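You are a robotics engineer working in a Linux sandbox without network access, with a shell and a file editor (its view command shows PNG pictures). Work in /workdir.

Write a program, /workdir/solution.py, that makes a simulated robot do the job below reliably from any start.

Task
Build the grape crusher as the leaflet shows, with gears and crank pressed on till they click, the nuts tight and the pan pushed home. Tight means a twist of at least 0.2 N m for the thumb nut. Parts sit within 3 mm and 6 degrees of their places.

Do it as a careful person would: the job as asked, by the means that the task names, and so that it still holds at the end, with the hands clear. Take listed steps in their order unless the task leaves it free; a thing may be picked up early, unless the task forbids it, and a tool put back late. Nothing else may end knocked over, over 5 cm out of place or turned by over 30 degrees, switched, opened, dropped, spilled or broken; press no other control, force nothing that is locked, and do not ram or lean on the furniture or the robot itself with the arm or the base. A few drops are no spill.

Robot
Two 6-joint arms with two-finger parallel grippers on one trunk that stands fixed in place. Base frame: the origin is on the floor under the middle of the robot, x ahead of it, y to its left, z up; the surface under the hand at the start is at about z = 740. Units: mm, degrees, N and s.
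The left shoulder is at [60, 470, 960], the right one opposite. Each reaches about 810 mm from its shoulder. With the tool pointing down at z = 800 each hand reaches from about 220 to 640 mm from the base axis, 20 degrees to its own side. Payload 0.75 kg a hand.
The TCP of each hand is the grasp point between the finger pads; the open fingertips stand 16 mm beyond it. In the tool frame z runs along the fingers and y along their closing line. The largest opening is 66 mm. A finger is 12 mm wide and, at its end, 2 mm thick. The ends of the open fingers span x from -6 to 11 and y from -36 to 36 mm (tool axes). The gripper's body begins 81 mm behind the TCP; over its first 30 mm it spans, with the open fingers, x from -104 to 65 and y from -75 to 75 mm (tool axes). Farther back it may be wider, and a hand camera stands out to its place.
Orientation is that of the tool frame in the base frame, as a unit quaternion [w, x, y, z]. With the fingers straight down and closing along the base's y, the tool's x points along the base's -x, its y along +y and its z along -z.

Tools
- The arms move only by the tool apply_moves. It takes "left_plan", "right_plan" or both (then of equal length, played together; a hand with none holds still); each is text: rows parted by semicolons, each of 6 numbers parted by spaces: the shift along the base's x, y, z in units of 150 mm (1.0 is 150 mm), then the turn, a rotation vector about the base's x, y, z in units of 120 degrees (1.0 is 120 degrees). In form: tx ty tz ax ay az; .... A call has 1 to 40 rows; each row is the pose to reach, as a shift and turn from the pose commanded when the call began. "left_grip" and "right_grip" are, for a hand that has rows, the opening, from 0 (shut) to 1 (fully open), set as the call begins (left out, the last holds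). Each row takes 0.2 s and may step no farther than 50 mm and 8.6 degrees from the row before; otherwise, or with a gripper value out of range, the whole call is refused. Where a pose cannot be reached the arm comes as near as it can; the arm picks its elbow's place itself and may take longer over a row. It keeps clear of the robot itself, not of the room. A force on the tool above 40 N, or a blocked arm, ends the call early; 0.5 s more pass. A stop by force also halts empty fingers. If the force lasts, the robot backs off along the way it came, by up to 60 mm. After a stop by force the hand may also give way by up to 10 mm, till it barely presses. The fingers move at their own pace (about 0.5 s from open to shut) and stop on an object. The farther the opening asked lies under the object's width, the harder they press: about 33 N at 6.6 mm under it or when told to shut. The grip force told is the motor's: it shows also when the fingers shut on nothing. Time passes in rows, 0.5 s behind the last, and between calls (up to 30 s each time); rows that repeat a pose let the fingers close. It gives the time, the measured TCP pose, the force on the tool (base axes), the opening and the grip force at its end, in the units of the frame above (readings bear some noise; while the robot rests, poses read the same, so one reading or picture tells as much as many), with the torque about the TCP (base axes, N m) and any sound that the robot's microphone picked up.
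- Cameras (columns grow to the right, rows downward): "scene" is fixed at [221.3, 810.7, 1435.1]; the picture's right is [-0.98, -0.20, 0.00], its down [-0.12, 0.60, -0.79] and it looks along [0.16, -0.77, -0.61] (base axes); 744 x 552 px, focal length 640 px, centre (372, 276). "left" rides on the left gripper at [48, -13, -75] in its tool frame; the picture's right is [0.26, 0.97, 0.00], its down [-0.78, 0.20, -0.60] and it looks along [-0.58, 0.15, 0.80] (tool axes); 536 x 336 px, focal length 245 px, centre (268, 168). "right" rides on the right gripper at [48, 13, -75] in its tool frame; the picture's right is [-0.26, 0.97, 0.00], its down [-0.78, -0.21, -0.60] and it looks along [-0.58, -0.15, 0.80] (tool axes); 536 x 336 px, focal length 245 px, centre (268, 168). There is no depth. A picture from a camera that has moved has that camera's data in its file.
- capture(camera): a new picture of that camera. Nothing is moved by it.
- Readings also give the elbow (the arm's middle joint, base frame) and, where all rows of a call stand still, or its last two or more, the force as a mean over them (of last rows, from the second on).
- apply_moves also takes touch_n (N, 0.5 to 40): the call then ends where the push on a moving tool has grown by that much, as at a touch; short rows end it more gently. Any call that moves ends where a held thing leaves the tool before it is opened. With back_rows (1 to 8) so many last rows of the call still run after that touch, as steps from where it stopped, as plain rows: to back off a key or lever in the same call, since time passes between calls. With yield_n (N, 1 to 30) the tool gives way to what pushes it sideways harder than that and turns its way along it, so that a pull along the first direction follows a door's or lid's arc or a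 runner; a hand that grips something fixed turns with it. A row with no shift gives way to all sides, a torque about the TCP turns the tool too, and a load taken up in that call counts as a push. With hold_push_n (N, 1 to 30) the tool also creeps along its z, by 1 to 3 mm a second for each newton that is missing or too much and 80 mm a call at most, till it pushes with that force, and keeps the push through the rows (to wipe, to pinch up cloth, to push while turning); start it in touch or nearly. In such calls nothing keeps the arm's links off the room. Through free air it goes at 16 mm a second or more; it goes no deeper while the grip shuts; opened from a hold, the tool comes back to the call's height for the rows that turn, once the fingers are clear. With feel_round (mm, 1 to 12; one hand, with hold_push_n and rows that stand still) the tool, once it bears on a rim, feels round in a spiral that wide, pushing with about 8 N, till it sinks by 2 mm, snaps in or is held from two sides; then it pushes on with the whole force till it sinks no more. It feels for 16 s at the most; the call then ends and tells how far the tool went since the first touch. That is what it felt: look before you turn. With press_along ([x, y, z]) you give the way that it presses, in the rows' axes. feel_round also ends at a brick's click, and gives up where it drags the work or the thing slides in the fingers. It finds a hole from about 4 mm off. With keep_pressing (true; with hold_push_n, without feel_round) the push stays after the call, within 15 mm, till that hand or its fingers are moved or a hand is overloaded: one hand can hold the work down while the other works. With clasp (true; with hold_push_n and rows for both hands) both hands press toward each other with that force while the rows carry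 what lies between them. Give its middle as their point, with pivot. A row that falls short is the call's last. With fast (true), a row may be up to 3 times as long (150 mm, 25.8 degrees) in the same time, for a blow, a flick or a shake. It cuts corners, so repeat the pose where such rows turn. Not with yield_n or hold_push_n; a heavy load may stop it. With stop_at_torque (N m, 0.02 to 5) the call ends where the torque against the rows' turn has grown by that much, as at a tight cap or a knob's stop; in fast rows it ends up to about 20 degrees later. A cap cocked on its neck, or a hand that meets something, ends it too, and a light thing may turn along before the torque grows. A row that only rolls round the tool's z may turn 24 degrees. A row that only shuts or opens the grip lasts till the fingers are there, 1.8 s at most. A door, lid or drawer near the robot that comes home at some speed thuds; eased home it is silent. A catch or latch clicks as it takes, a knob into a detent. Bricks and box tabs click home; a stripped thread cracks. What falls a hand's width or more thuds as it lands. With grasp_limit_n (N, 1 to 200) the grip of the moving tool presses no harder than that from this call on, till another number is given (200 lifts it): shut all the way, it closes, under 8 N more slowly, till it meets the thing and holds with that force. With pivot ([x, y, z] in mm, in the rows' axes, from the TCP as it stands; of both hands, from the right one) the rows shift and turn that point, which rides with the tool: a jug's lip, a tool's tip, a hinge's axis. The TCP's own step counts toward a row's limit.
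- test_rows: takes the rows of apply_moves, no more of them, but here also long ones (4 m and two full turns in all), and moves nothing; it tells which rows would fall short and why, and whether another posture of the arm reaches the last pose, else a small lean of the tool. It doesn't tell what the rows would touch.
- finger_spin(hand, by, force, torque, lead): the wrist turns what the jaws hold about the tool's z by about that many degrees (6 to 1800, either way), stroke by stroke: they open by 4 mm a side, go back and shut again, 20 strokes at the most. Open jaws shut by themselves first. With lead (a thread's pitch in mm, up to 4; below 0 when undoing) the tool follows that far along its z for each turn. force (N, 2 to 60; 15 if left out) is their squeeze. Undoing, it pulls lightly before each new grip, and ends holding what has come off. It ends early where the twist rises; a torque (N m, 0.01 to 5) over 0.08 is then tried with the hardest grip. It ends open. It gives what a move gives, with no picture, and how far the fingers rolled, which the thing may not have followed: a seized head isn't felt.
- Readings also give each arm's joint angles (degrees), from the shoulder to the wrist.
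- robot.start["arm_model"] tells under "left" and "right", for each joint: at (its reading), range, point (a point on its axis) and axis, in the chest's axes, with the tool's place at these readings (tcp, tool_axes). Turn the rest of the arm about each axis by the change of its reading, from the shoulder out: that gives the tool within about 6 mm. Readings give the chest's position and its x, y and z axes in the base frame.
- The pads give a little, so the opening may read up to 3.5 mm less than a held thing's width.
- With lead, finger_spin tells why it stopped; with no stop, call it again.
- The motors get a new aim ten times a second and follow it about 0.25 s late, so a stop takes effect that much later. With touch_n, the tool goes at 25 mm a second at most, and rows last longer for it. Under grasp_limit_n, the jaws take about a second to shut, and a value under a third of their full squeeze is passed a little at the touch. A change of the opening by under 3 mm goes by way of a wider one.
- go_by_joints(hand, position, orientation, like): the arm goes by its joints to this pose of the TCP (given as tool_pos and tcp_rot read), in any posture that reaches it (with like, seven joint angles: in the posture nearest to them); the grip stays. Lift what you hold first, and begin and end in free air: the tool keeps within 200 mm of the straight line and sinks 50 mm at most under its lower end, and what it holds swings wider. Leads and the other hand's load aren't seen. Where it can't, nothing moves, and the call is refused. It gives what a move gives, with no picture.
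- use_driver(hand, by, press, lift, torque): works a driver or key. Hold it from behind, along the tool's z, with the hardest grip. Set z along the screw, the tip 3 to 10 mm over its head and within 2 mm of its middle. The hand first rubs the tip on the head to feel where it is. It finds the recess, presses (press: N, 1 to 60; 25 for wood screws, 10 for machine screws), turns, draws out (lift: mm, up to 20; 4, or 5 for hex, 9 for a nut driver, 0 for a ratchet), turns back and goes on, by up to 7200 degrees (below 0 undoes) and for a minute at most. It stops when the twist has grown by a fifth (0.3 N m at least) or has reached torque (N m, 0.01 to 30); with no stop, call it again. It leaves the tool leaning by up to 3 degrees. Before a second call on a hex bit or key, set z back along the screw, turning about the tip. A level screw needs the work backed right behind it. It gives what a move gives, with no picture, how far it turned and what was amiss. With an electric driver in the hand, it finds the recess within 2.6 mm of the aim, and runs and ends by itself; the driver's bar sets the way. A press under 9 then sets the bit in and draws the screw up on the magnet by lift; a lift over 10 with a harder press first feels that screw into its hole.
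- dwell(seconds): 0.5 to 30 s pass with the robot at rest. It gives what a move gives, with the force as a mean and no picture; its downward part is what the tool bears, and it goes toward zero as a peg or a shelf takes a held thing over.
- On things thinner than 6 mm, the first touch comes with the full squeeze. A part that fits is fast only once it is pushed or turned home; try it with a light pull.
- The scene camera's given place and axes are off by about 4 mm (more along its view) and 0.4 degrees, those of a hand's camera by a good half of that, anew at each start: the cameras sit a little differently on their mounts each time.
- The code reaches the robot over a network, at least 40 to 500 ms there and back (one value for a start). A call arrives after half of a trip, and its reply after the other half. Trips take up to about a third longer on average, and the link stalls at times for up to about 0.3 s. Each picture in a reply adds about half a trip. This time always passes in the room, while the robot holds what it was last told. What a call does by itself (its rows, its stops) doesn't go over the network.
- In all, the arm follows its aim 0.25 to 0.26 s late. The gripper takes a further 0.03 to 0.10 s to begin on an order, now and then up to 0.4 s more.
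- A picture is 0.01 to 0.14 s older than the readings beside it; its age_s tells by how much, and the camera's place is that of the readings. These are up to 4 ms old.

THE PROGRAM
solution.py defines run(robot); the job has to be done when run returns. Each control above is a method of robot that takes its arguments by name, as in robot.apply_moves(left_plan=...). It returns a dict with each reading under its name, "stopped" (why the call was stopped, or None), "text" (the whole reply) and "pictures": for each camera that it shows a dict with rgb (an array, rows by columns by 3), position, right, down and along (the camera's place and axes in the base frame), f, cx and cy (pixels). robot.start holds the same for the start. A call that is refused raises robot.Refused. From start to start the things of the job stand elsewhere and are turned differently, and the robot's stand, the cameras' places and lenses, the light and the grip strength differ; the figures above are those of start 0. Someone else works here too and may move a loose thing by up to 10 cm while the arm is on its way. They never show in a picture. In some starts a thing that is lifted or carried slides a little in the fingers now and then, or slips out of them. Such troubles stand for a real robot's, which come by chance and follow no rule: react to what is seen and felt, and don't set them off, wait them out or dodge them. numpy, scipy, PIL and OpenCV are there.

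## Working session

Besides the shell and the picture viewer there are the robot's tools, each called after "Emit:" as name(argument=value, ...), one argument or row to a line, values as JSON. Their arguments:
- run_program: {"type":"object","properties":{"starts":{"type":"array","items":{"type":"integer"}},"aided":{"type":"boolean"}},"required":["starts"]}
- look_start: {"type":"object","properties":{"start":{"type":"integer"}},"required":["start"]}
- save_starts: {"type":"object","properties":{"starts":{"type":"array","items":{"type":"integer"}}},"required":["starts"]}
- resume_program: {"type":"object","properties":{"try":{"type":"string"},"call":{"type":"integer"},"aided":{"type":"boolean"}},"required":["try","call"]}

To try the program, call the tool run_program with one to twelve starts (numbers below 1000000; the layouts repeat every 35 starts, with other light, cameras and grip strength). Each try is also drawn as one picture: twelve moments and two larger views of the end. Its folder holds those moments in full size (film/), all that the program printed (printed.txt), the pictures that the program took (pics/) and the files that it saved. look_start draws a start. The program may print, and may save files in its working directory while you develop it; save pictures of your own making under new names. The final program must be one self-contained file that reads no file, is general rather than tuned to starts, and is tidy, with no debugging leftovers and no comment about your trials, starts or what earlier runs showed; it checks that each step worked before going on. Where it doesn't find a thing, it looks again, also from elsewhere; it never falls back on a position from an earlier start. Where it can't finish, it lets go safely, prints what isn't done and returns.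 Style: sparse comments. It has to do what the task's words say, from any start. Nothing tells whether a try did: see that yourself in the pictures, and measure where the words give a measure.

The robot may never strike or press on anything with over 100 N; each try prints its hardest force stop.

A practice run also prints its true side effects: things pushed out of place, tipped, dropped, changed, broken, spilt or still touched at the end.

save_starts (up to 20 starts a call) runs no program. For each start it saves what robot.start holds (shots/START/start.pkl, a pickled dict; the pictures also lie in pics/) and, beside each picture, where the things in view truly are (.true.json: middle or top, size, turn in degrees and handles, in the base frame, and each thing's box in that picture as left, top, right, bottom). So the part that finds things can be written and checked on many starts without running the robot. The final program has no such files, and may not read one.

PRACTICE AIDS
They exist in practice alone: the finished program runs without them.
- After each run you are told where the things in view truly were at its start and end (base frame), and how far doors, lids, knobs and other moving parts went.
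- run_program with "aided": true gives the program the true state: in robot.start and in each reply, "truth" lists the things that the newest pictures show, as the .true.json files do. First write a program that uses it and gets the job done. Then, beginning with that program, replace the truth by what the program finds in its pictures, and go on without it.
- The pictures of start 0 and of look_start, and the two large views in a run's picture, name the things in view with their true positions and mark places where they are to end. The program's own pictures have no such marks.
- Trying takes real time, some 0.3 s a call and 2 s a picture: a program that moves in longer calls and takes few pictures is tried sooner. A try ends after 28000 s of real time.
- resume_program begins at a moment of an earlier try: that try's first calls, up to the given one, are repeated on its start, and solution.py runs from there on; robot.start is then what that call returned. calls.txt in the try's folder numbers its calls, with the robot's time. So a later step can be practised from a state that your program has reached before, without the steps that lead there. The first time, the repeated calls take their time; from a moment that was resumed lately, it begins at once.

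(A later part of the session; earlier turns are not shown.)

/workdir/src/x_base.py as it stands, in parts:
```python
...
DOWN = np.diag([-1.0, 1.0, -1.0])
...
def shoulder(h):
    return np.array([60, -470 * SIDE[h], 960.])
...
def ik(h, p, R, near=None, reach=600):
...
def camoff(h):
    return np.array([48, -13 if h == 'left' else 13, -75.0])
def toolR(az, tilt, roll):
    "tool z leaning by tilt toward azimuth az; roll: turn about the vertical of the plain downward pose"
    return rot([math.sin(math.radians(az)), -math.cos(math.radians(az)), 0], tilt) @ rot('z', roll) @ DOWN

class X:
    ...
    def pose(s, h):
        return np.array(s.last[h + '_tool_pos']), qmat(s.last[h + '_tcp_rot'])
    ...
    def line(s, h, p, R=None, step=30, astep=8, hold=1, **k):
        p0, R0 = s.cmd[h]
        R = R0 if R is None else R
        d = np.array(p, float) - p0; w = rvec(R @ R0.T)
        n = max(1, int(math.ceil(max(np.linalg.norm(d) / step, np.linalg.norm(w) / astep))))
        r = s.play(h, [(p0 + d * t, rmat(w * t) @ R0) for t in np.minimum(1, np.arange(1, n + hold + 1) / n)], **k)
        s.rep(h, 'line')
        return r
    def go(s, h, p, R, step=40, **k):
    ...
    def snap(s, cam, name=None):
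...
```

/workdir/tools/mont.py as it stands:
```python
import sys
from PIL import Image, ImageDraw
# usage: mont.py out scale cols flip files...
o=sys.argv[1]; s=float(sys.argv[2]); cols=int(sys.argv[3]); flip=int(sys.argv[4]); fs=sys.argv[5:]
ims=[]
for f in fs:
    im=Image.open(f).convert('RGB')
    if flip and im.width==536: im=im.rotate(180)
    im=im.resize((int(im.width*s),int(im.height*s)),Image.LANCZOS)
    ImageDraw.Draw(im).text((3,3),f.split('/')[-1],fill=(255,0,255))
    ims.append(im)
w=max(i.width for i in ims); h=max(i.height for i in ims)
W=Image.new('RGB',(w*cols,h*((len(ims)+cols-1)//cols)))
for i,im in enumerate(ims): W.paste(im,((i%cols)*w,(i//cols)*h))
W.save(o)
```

View /workdir/v/a.png

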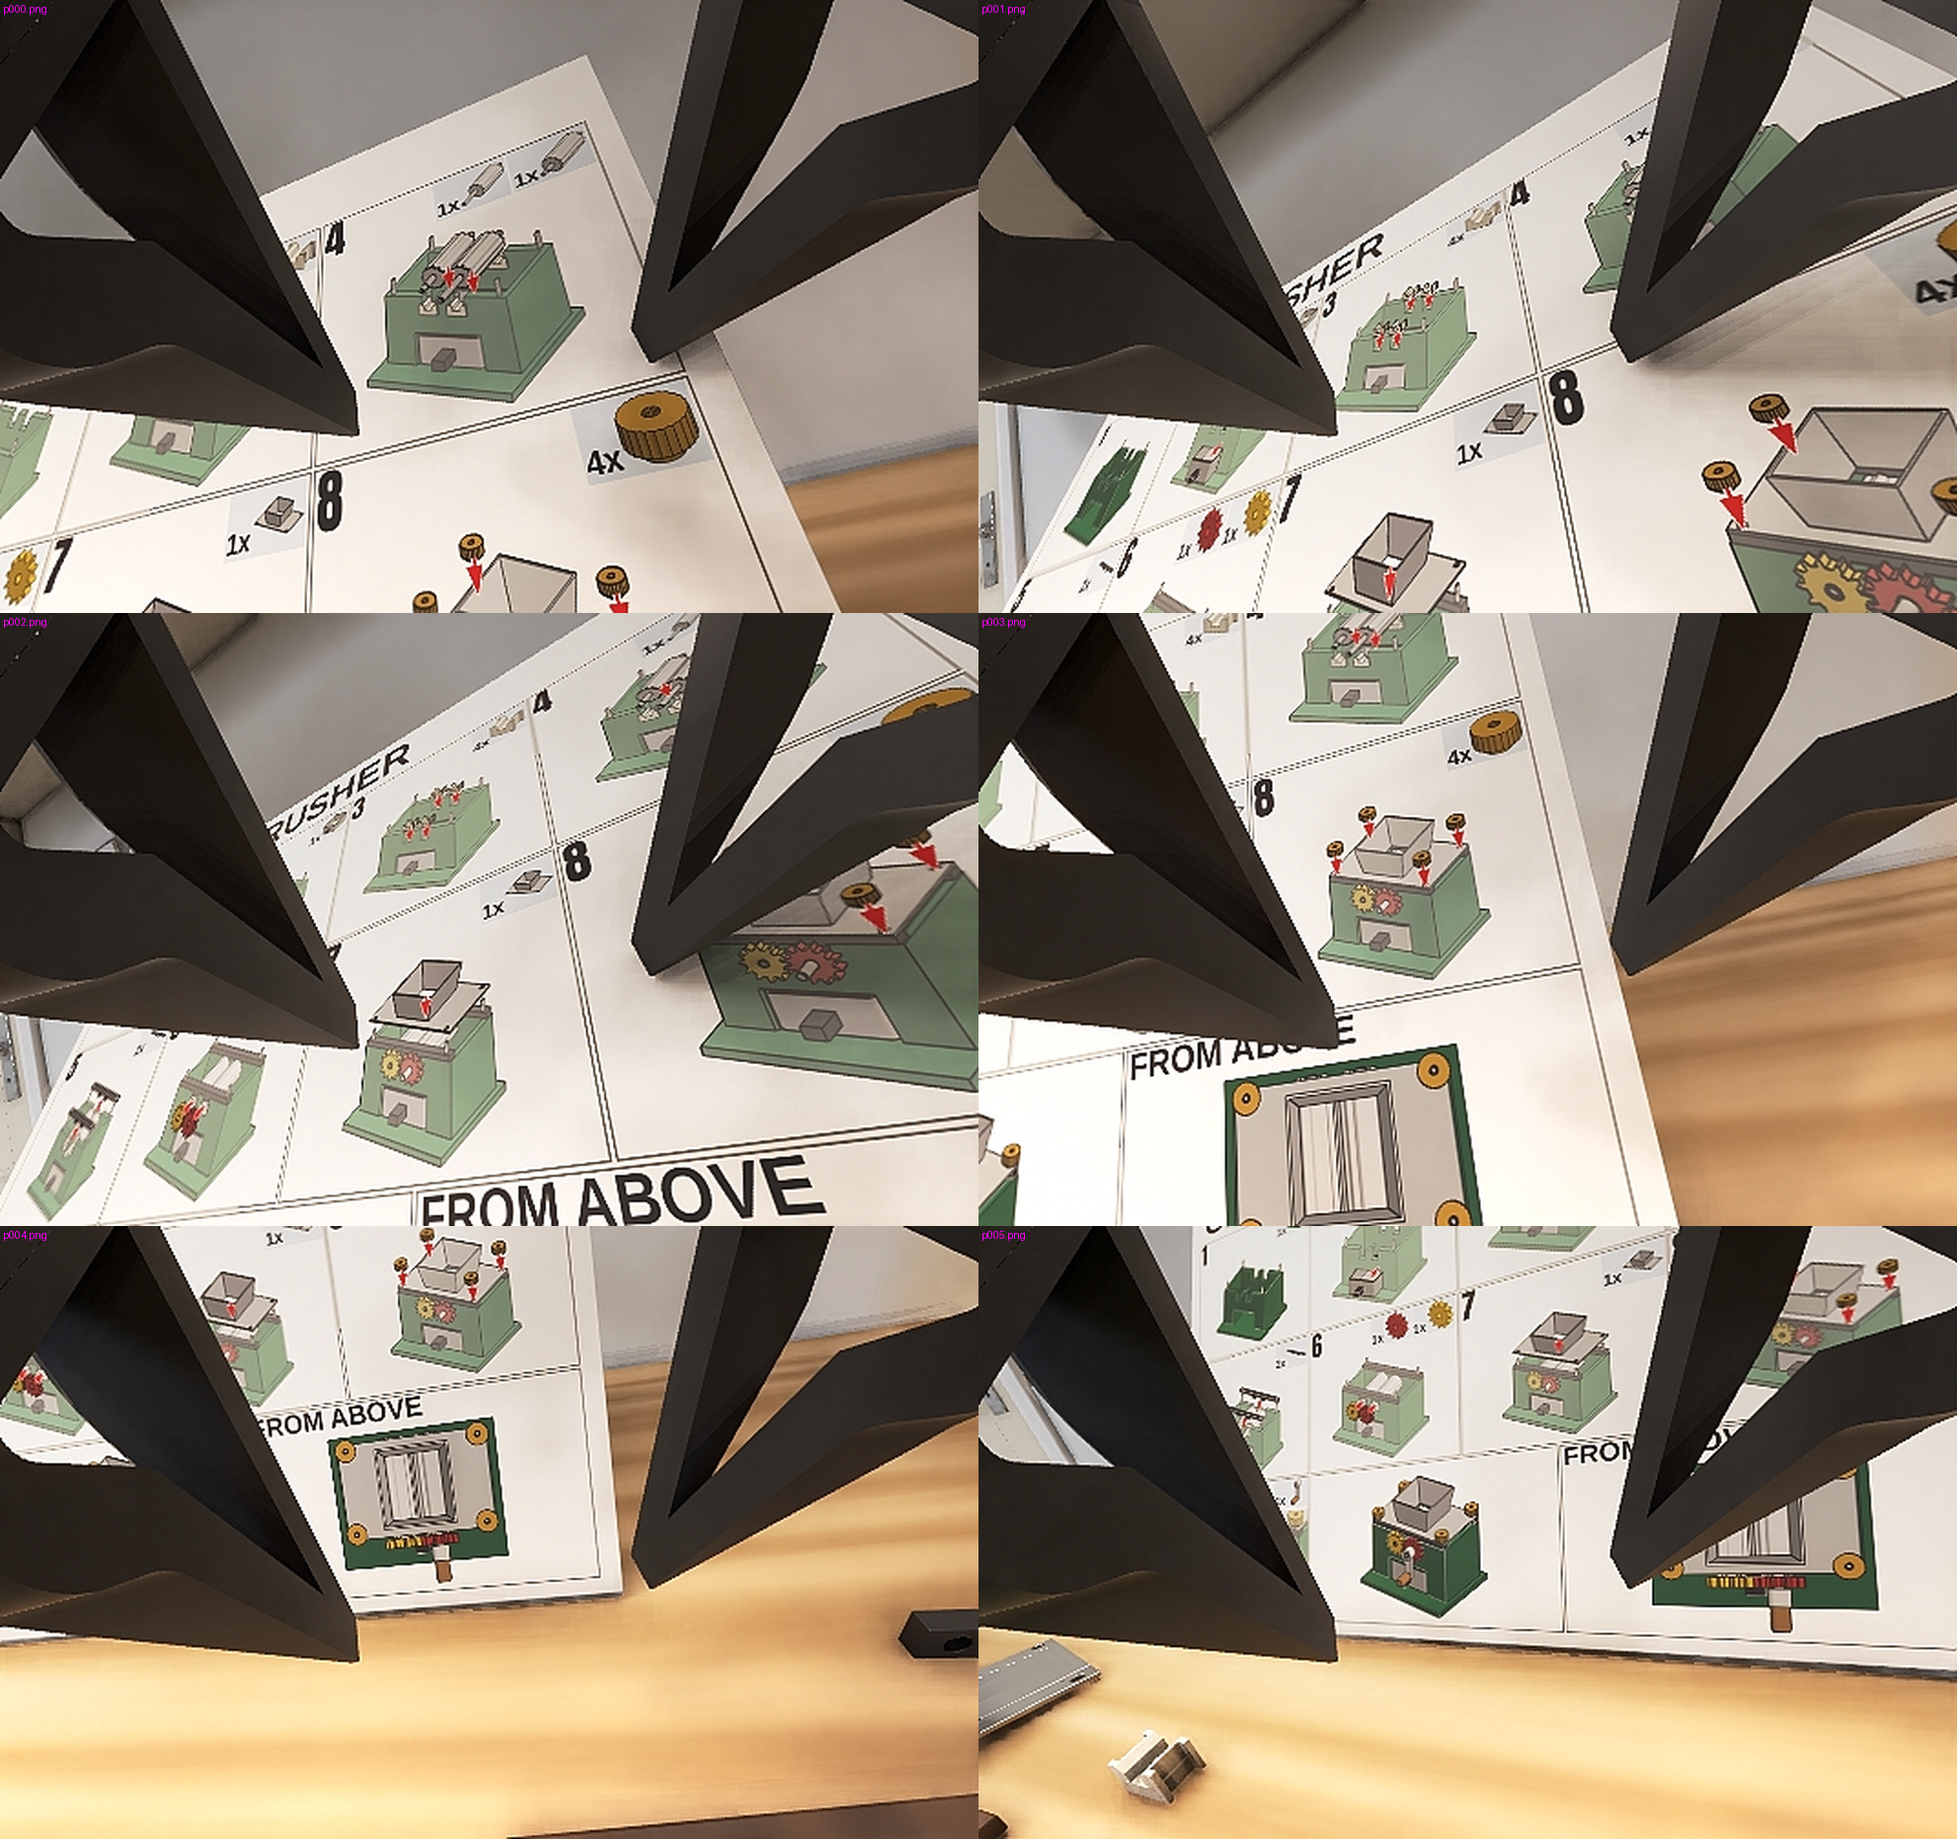

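View /workdir/v/b.png

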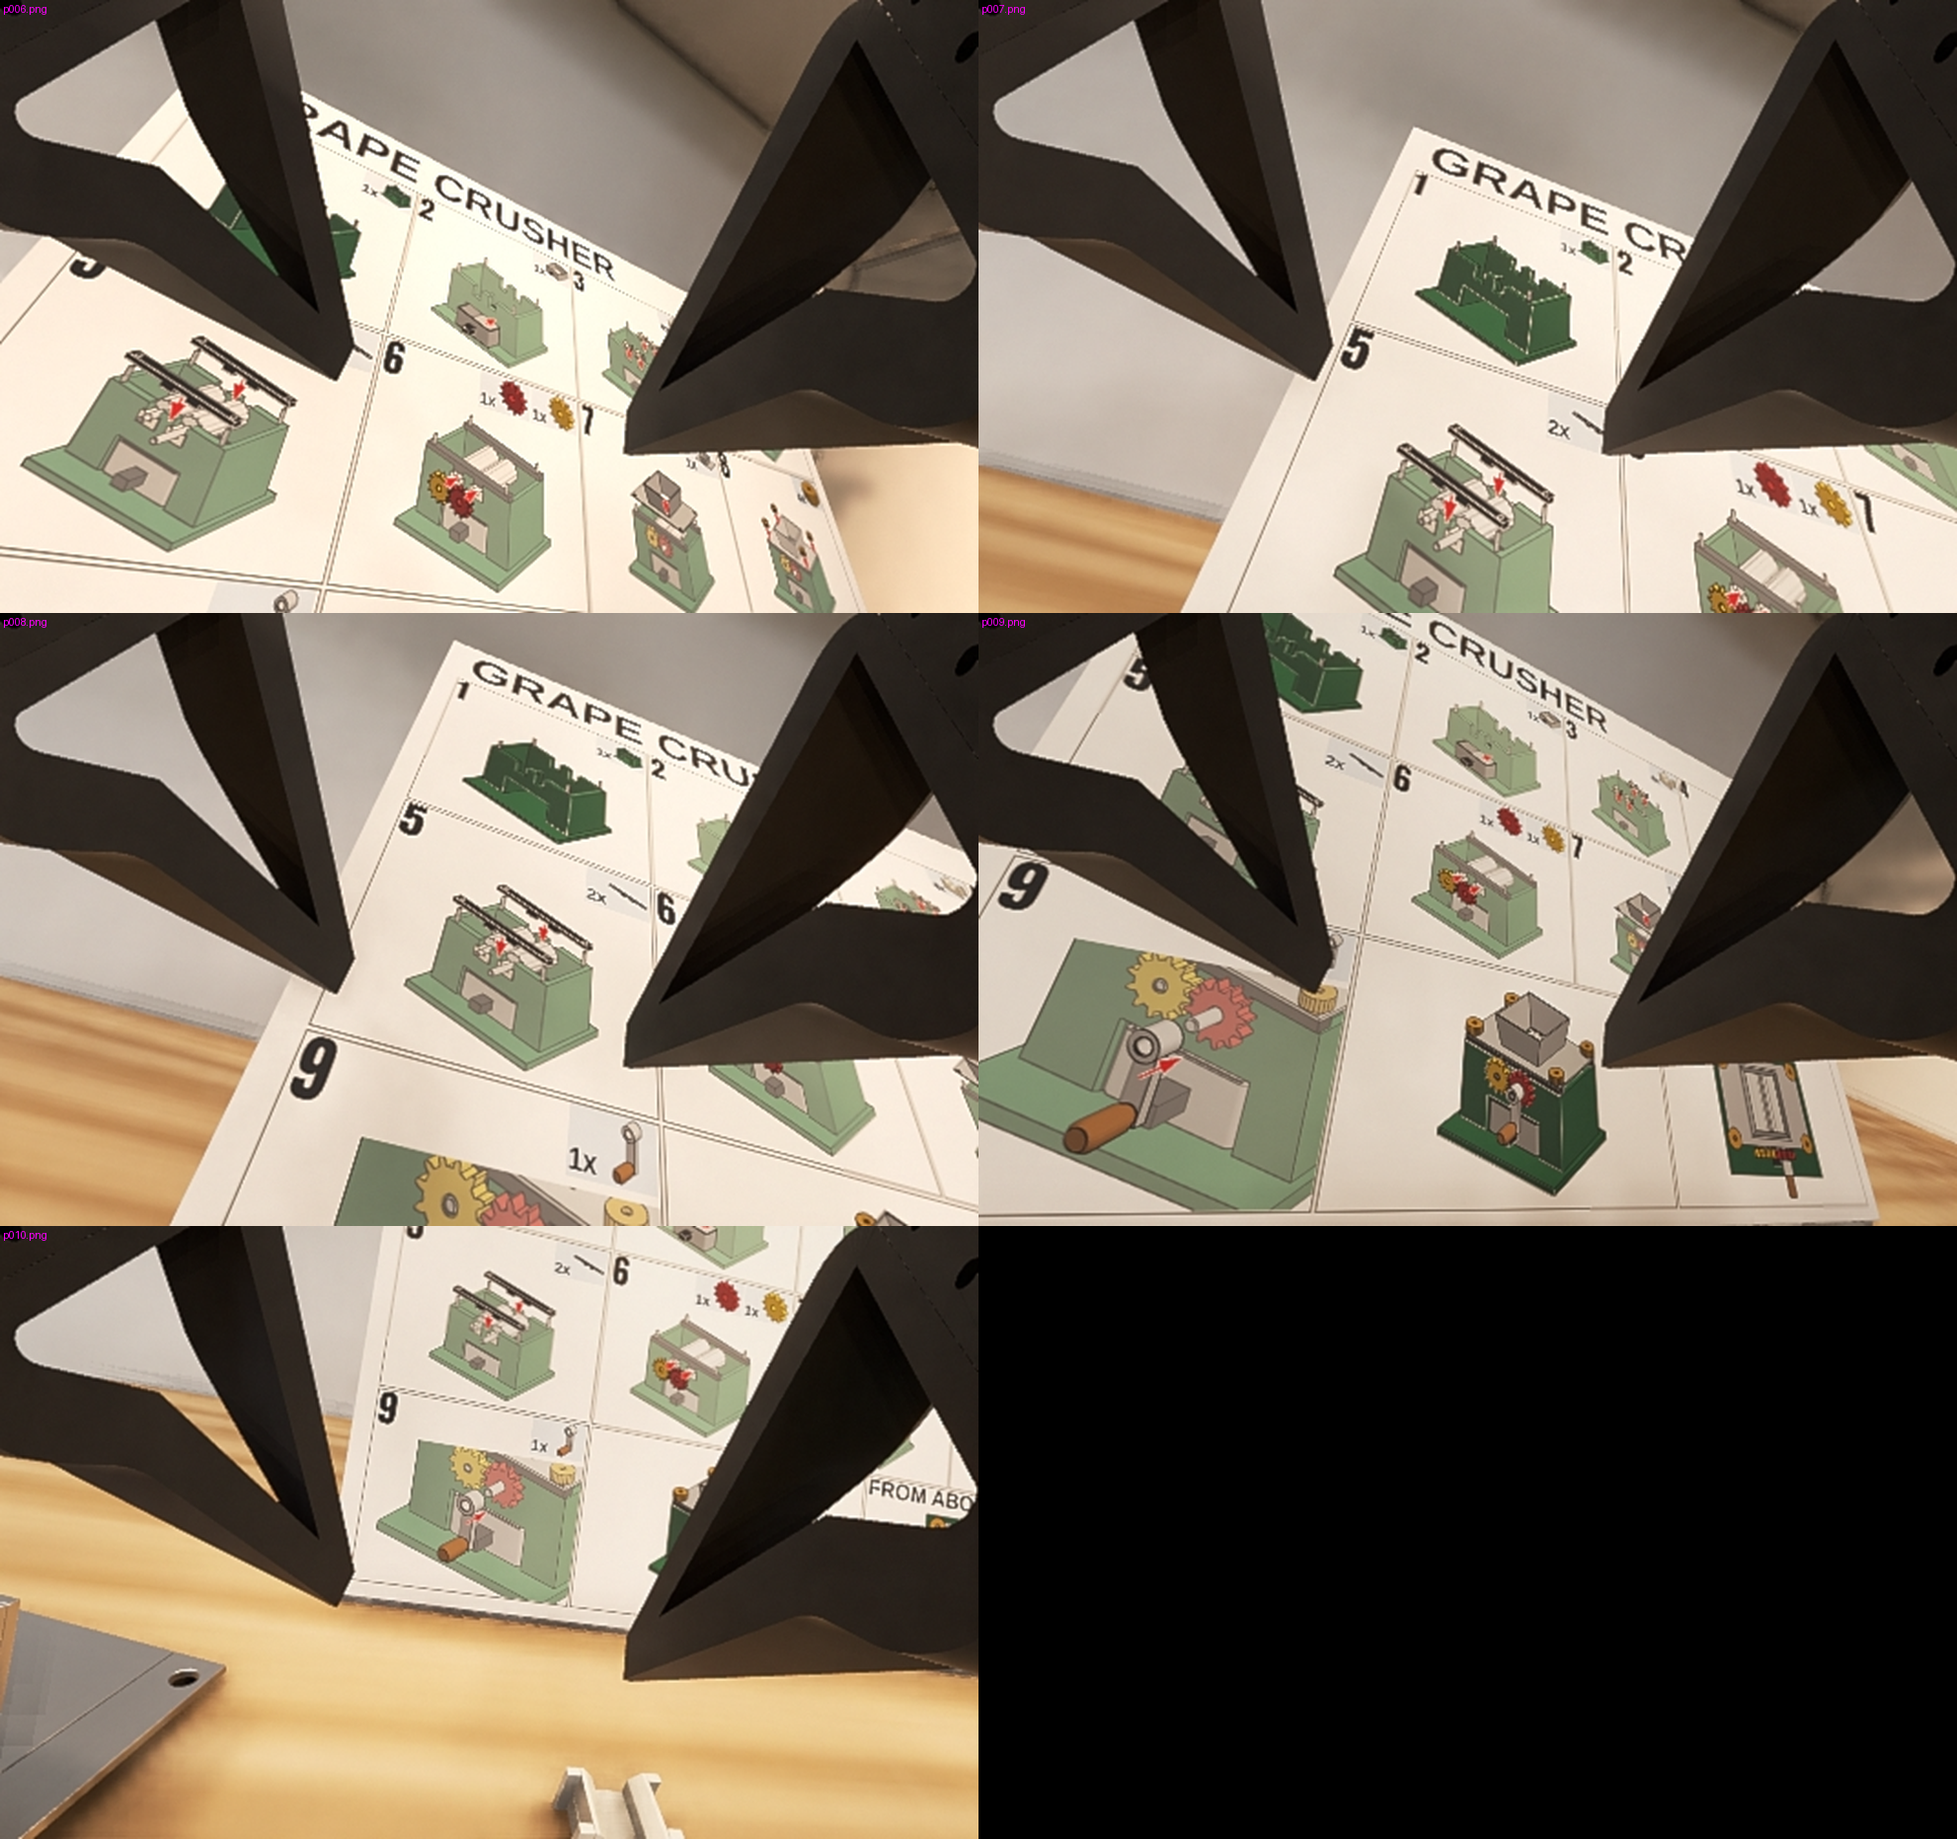

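```bash
cd /workdir; cat >> src/x_base.py <<'E'
    def settle(s, h, p, R, n=2, tol=1.5, **k):
        for i in range(n):
            p1, R1 = s.pose(h)
            if np.linalg.norm(p1 - p) < tol: break
            c, C = s.cmd[h]
            s.line(h, c + (p - p1), R @ R1.T @ C, **k)
    def view(s, h, t, dist, az, tilt, roll, name=None, via=None):
        R = toolR(az, tilt, roll); off = camoff(h); d = R @ (-off / np.linalg.norm(off))
        p = np.array(t) - d * dist - R @ off
        if ik(h, p, R) is None:
            print('no ik', name); return
        if via:
            c, C = s.cmd[h]
            if c[2] < via and ik(h, [c[0], c[1], via], C) is not None: s.go(h, [c[0], c[1], via], C)
            elif c[2] < via: s.go(h, c + (shoulder(h) - c) * [.15, .15, 0] + [0, 0, via - c[2]], C)
            pp = np.array([p[0], p[1], max(p[2], via)])
            if ik(h, pp, R) is None: pp += (shoulder(h) - p) * [.15, .15, 0]
            s.go(h, pp, R)
        s.go(h, p + [0, 0, 8], R)
        s.snap(h, name)
E
cat > src/e1.py <<'E'

def run(robot):
    x = X(robot)
    x.go('left', [300, 400, 1050], DOWN)
    F = np.array([478, -50, 850.])
    i = 0
    for t, dist, az, tilt, roll in [(F, 220, 45, 15, 0), (F, 220, 45, 30, 0), (F, 220, 45, 20, 45), (F, 220, 45, 20, 90), (F, 200, 45, 25, -45), (F, 200, 45, 35, -90), (F, 200, 45, 40, 180), (F, 200, 45, 40, 135), (F, 170, 45, 20, 10),
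                                    ([425, -50, 800], 250, 20, 35, 10), ([425, -50, 780], 220, 40, 30, 30), ([425, -50, 860], 130, 45, 20, 10), ([525, -50, 860], 140, 45, 30, 10)]:
        x.view('right', t, dist, az, tilt, roll, 'f%02d' % i, via=960); i += 1
    for nm, t, dist, views in [('rol', [431, -290, 776], 190, [(0, 0, 0), (0, 0, 90), (0, 0, -90), (0, 20, 0), (180, 20, 0)]), ('gear', [492, -420, 795], 140, [(0, 0, 0), (0, 25, 0), (0, 0, 90), (0, 0, -90), (180, 25, 0), (0, 20, 180)]),
                        ('nut', [315, -414, 748], 125, [(0, 0, 0), (0, 25, 0)]), ('bar', [443, -521, 749], 170, [(0, 0, 90), (90, 20, 90), (-90, 20, -90), (180, 25, 0)]), ('bar2', [664, -437, 747], 170, [(0, 20, 0), (0, 35, 180)]),
                        ('blk', [349, -38, 748], 200, [(45, 10, 0)])]:
        for i, v in enumerate(views):
            x.view('right', t, dist, *v, nm + '%02d' % i, via=900 if nm != 'blk' else 950)
    x.go('right', [350, -300, 1000], DOWN)
    x.line('right', [350, -300, 1000], DOWN, right_grip=0.0, hold=4); x.snap('right', 'shut')
    x.line('right', [350, -300, 1000], DOWN, right_grip=0.5, hold=4); x.snap('right', 'half')
    for nm, t, dist, views in [('blk', [472, 389, 748], 120, [(0, 0, 0), (0, 0, 45), (45, 20, 45), (0, 0, -45), (-45, 20, -45), (180, 30, 0), (0, 0, 135)]),
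                        ('pan', [348, 315, 773], 200, [(0, 0, 0), (0, 0, 90), (0, 0, -90), (0, 0, 180), (180, 30, 0)]), ('hop', [601, 258, 775], 220, [(0, 10, 0), (-20, 15, 90), (-20, 25, -90), (-20, 30, 180)]),
                        ('crank', [366, 153, 800], 150, [(0, 0, 0), (0, 0, -90), (-90, 25, -90), (0, 25, 0), (-45, 10, 90), (180, 25, 0)])]:
        for i, v in enumerate(views):
            x.view('left', t, dist, *v, 'L' + nm + '%02d' % i, via=900)
    x.go('left', [350, 300, 1000], DOWN)
E
cat src/x_base.py src/e1.py > solution.py
```

```text
(no output)
```

Emit:
run_program(
  starts=[0],
  aided=true,
)

```text
start 0: the program ran to its end; ended at 338 s after 219 calls; force stops 0; side effects: none; picture: runs/006_start0/film.png
truly, at the start (base frame, mm): mash pan middle [348.0, 315.0, 773.0], turned 81.0 degrees; bearing block middle [623.0, 59.0, 748.0], turned 89.0 degrees; bearing block middle [349.0, -38.0, 748.0], turned 29.0 degrees; bearing block middle [442.0, 83.0, 748.0], turned -59.0 degrees; bearing block middle [472.0, 389.0, 748.0], turned -45.0 degrees; short shaft roller middle [434.0, -255.0, 776.0], turned -86.0 degrees; long shaft roller middle [428.0, -326.0, 776.0], turned -86.0 degrees; clamp bar middle [443.0, -521.0, 749.0], turned 176.0 degrees; clamp bar middle [664.0, -437.0, 747.0], turned -94.0 degrees; hopper middle [601.0, 258.0, 775.0], turned -15.0 degrees; gear middle [490.0, -388.0, 795.0], turned -86.0 degrees; gear middle [494.0, -452.0, 795.0], turned -86.0 degrees; crank middle [366.0, 153.0, 798.0], turned -90.0 degrees; thumb nut middle [304.0, -232.0, 748.0], turned -22.0 degrees; thumb nut middle [560.0, -285.0, 759.0], turned -61.0 degrees; thumb nut middle [315.0, -414.0, 748.0],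 turned 32.0 degrees
truly, at the end (base frame, mm): mash pan middle [348.0, 315.0, 773.0], turned 81.0 degrees; bearing block middle [623.0, 59.0, 748.0], turned 89.0 degrees; bearing block middle [349.0, -38.0, 748.0], turned 29.0 degrees; bearing block middle [442.0, 83.0, 748.0], turned -59.0 degrees; bearing block middle [472.0, 389.0, 748.0], turned -45.0 degrees; short shaft roller middle [434.0, -255.0, 776.0], turned -86.0 degrees; long shaft roller middle [428.0, -326.0, 776.0], turned -86.0 degrees; clamp bar middle [443.0, -521.0, 749.0], turned 176.0 degrees; clamp bar middle [664.0, -437.0, 747.0], turned -94.0 degrees; hopper middle [601.0, 258.0, 775.0], turned -15.0 degrees; gear middle [490.0, -388.0, 795.0], turned -86.0 degrees; crank middle [366.0, 153.0, 798.0], turned -90.0 degrees; thumb nut middle [304.0, -232.0, 748.0], turned -22.0 degrees; thumb nut middle [560.0, -285.0, 759.0], turned -61.0 degrees; thumb nut middle [315.0, -414.0, 748.0], turned 32.0 degrees; thumb nut middle [554.0, -346.0, 759.0], turned 27.0 degrees
01, -0.06, 0.06] w 66.3 j [ 43.4  17.8  98.    1.3  66.3 -47. ] t 311.2 2.92
left go [357.3 185.  858. ] err [-1.7  0.2  3.9] [-0.2  1.6  0.2] F [-0.2, -0.9, 1.0] T [0.01, 0.04, 0.02] w 66.3 j [ 43.3  20.2 101.8   1.4  59.  -47.3] t 312.5 1.42
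snap Lcrank01 1.0
left go [357.3 185.  900. ] err [-5.5  3.8 -7.7] [ 1.   2.9 -0.1] F [-0.4, 0.3, -2.8] T [-0.08, 0.0, -0.03] w 66.3 j [ 43.3  17.6  99.3   1.3  65.9 -47.3] t 314.1 1.66
left go [357.3 203.1 900. ] err [-2.6  0.2 -4.2] [ 0.5  2.4 -0.4] F [3.6, -2.0, -0.8] T [0.04, 0.03, 0.0] w 66.3 j [ 31.2   9.2 115.1  30.1  48.6 -77.5] t 315.8 1.64
left go [357.3 203.1 839.8] err [-3.4  2.9  6. ] [-0.2  1.3 -0.6] F [1.0, -1.2, 1.1] T [0.05, 0.01, 0.02] w 66.3 j [ 31.   14.5 119.6  36.3  39.5 -86.5] t 317.1 1.32
snap Lcrank02 0.95
left go [357.3 203.1 900. ] err [-6.2  3.5 -4.7] [ 0.4  2.9 -0.7] F [-0.1, -0.2, -2.7] T [-0.04, -0.04, 0.02] w 66.3 j [ 30.9   8.8 115.9  30.3  49.1 -78.2] t 318.7 1.25
left go [315.9 144.3 900. ] err [-3.6  4.  -0.5] [-0.1  0.3 -0.6] F [-1.8, 2.4, 0.5] T [0.01, 0.08, 0.01] w 66.3 j [ 62.2  10.1 113.  -29.3  48.5  79.7] t 322.2 3.17
left go [315.9 144.3 839.8] err [-2.8  2.8  7.1] [-0.8 -0.2 -0.8] F [1.1, -1.1, 1.9] T [0.04, 0.03, 0.02] w 66.3 j [ 62.3  16.2 116.6 -35.4  39.6  87.8] t 323.5 1.85
snap Lcrank03 0.92
left go [315.9 144.3 900. ] err [-5.1  8.7 -6.1] [ 0.8  0.5 -0.3] F [0.2, -0.9, -2.5] T [-0.06, -0.04, 0.01] w 66.3 j [ 62.2  10.4 113.8 -29.7  48.4  80.3] t 325.1 1.36
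left go [368.2 127.4 900. ] err [-5.5  3.4 -1. ] [ 1.6 -0.1 -0.5] F [-1.9, 2.6, -0.3] T [0.05, 0.02, -0.07] w 66.3 j [ 49.   18.7  96.6  -2.1  55.7 139.4] t 328.4 3.13
left go [368.2 127.4 862.3] err [-1.5 -2.   3.5] [ 0.8 -0.7 -0.3] F [0.1, -0.9, 1.8] T [0.04, 0.06, -0.01] w 66.3 j [ 49.   22.3  98.3  -2.1  49.6 139.9] t 329.6 1.07
snap Lcrank04 0.89
left go [368.2 127.4 900. ] err [ -6.2   4.3 -10.2] [2.4 0.6 0. ] F [-2.0, -0.5, -2.9] T [-0.02, -0.03, 0.01] w 66.3 j [ 49.   19.9  96.7  -2.2  55.5 139.9] t 331.0 1.22
left go [358.1 144.3 900. ] err [-4.3  1.6 -0.2] [0.3 0.1 0.5] F [-4.0, 3.3, -0.1] T [0.03, -0.07, 0.01] w 66.3 j [40.6 33.4 75.5 16.  90.8 38.6] t 334.5 3.66
left go [358.1 144.3 866.9] err [-2.  -0.7  3.4] [-0.2 -0.4  0.6] F [1.4, -0.8, 2.1] T [0.12, 0.01, 0.03] w 66.3 j [40.6 35.7 77.3 16.1 86.1 37.3] t 335.6 1.11
snap Lcrank05 0.98
left go [ 350.  300. 1000.] err [ 1.9  0.2 -0.7] [-0.5  0.7  0. ] F [3.0, -1.3, 1.1] T [-0.04, 0.03, 0.04] w 66.3 j [ 29.7  -2.6 104.8   0.9  78.2  29.4] t 338.0 2.24
```

```bash
cd /workdir; d=runs/006_start0; ls $d/*.png | tr '\n' ' '; grep -i -E "no ik|STOP" $d/printed.txt; python3 tools/mont.py v/a.png 1.25 3 1 $d/f[0-9]*.png
```

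```text
runs/006_start0/Lblk00.png runs/006_start0/Lblk01.png runs/006_start0/Lblk02.png runs/006_start0/Lblk03.png runs/006_start0/Lblk04.png runs/006_start0/Lblk05.png runs/006_start0/Lblk06.png runs/006_start0/Lcrank00.png runs/006_start0/Lcrank01.png runs/006_start0/Lcrank02.png runs/006_start0/Lcrank03.png runs/006_start0/Lcrank04.png runs/006_start0/Lcrank05.png runs/006_start0/Lhop00.png runs/006_start0/Lhop01.png runs/006_start0/Lhop02.png runs/006_start0/Lhop03.png runs/006_start0/Lpan00.png runs/006_start0/Lpan01.png runs/006_start0/Lpan02.png runs/006_start0/Lpan03.png runs/006_start0/Lpan04.png runs/006_start0/bar00.png runs/006_start0/bar01.png runs/006_start0/bar02.png runs/006_start0/bar03.png runs/006_start0/bar200.png runs/006_start0/blk00.png runs/006_start0/f00.png runs/006_start0/f01.png runs/006_start0/f02.png runs/006_start0/f03.png runs/006_start0/f04.png runs/006_start0/f05.png runs/006_start0/f06.png runs/006_start0/f07.png runs/006_start0/f08.png runs/006_start0/f09.png runs/006_start0/f10.png runs/006_start0/f11.png runs/006_start0/f12.png runs/006_start0/film.png runs/006_start0/gear00.png runs/006_start0/gear01.png runs/006_start0/gear02.png runs/006_start0/gear03.png runs/006_start0/gear04.png runs/006_start0/gear05.png runs/006_start0/half.png runs/006_start0/nut00.png runs/006_start0/nut01.png runs/006_start0/rol00.png runs/006_start0/rol01.png runs/006_start0/rol02.png runs/006_start0/rol03.png runs/006_start0/rol04.png runs/006_start0/shut.png no ik bar201
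```

View /workdir/v/a.png

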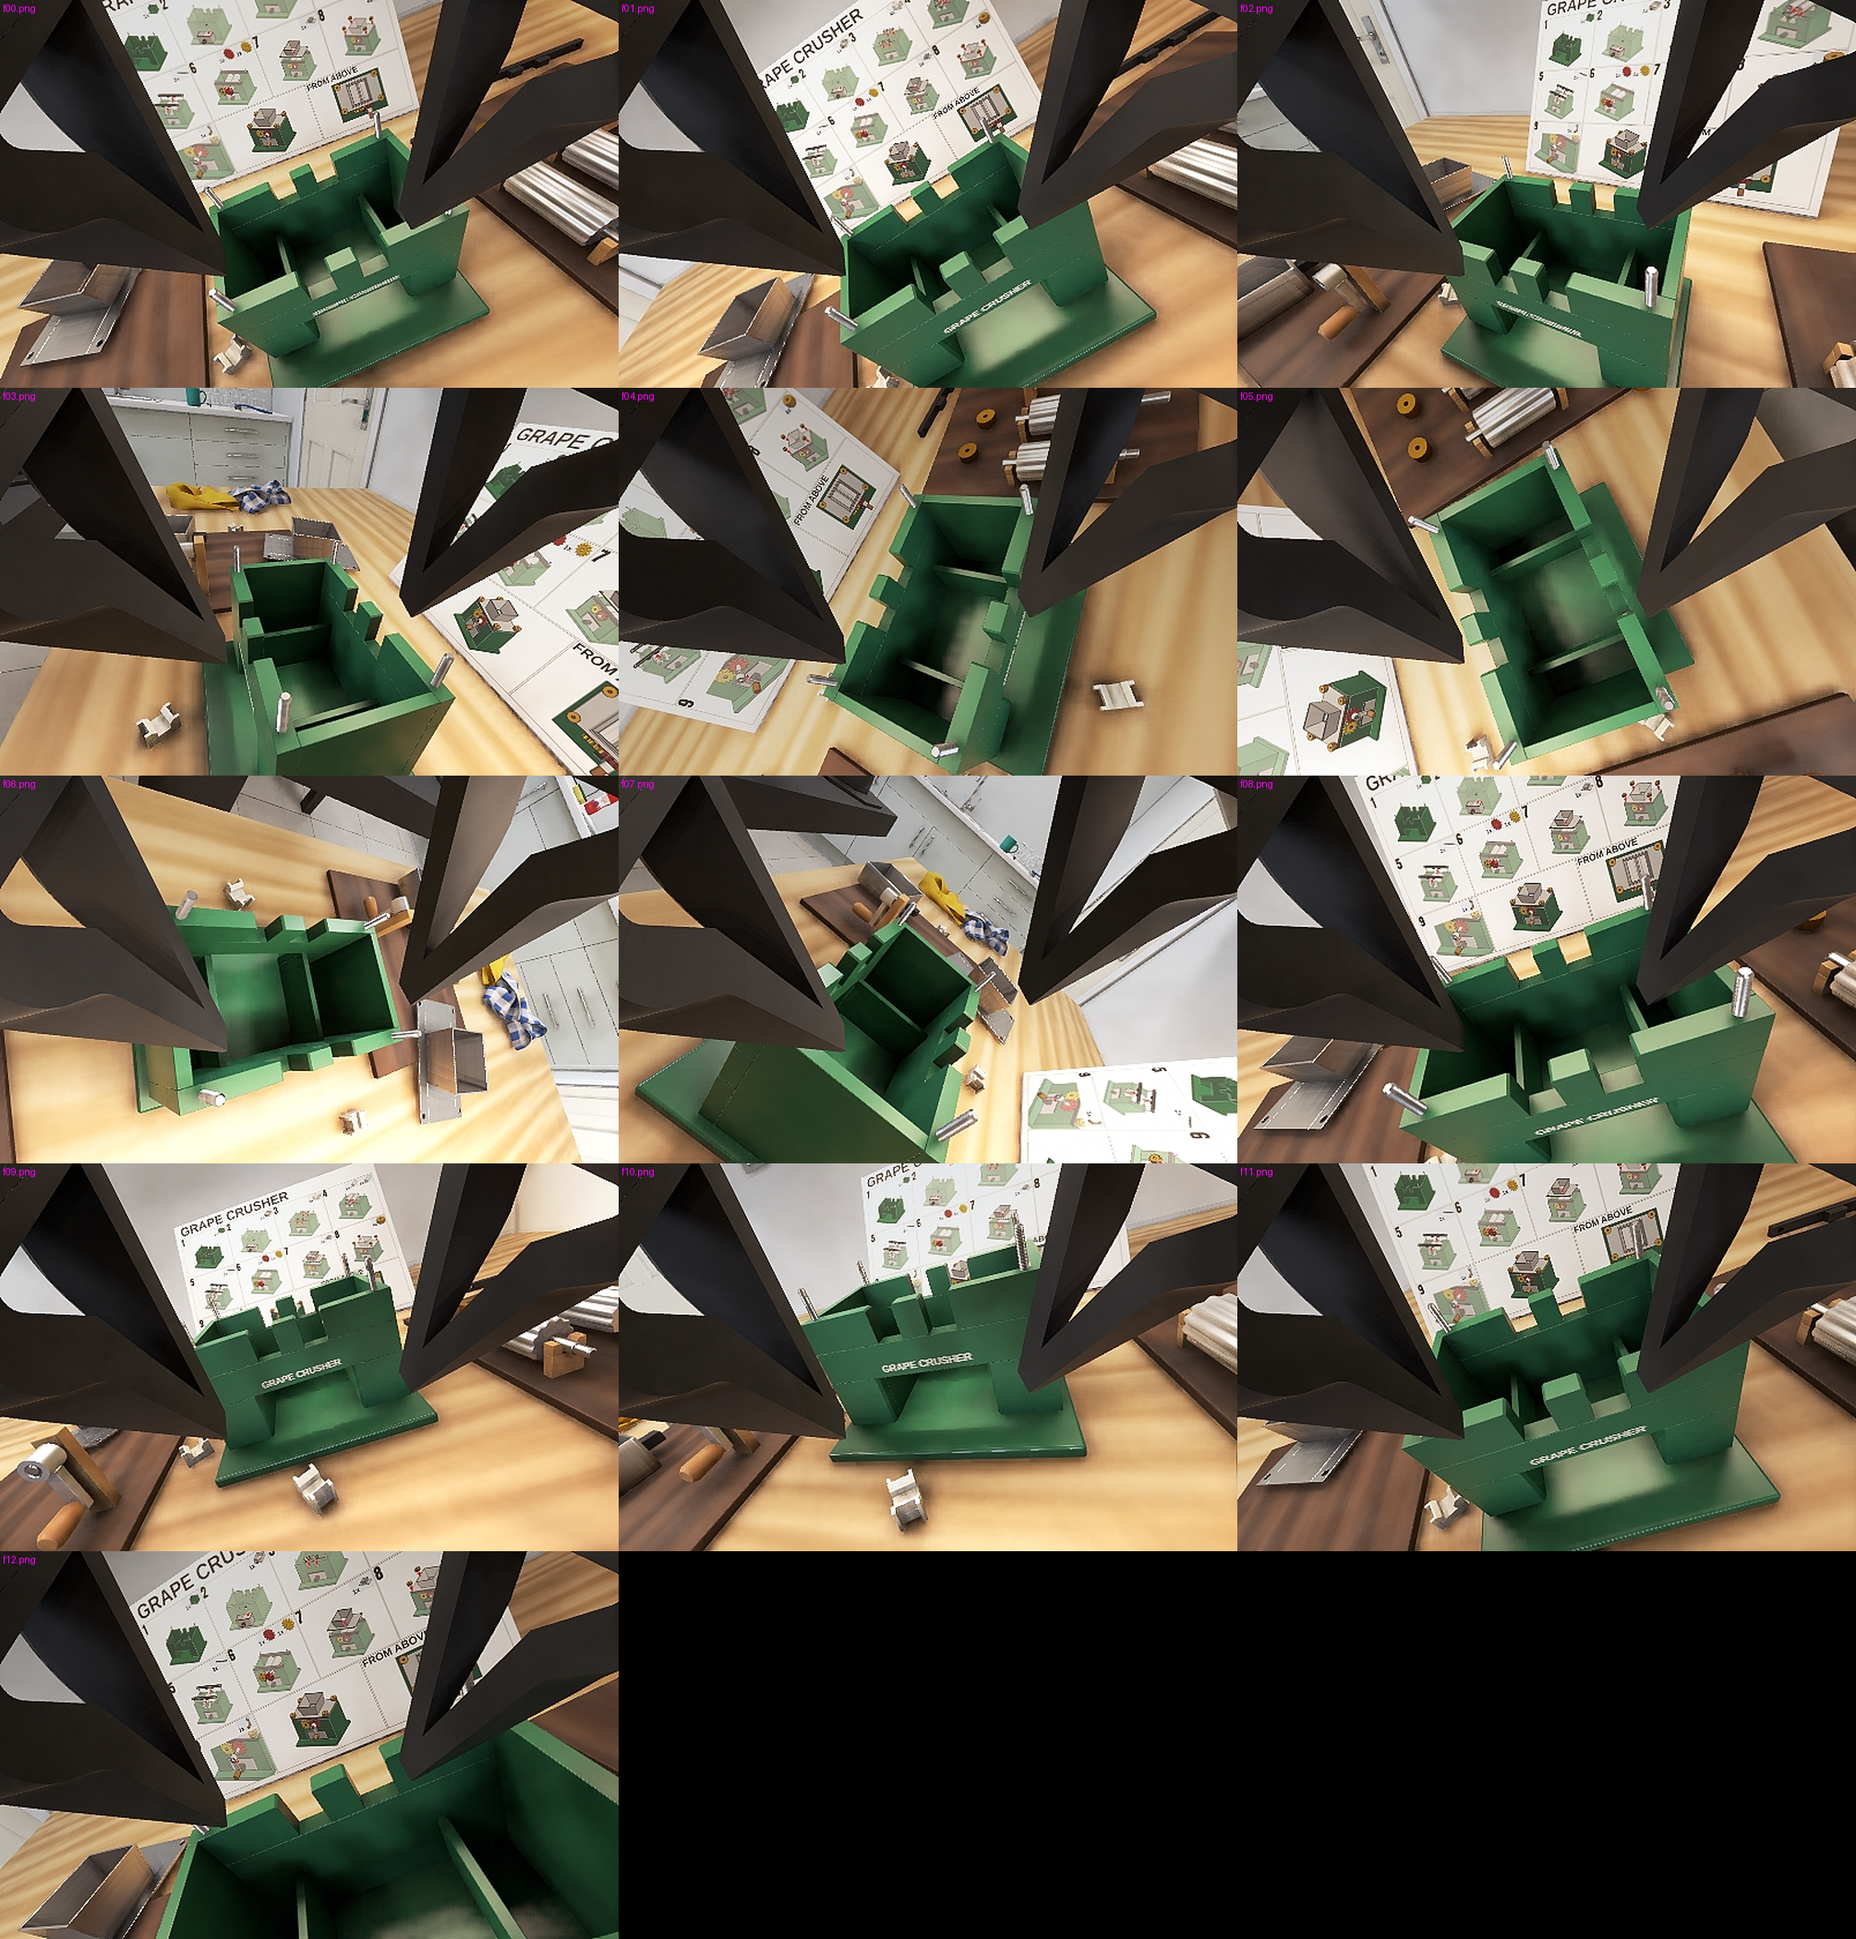

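```bash
cd /workdir; d=runs/006_start0; python3 tools/mont.py v/a.png 1.22 3 1 $d/rol*.png $d/gear*.png $d/shut.png; python3 tools/mont.py v/b.png 1.22 3 1 $d/Lpan*.png $d/Lhop*.png $d/Lcrank*.png
python3 - <<'E'
from PIL import Image
import glob
d='runs/006_start0/'
W=Image.new('RGB',(1920,1440))
for i,f in enumerate(sorted(glob.glob(d+'Lblk*.png'))+[d+'nut00.png',d+'nut01.png']):
    im=Image.open(f).rotate(180).crop((200,110,340,230)).resize((560,480),Image.LANCZOS)
    W.paste(im,((i%3)*560,(i//3)*480))
W.crop((0,0,1680,1440)).save('v/c.png')
E
```

```text
(no output)
```

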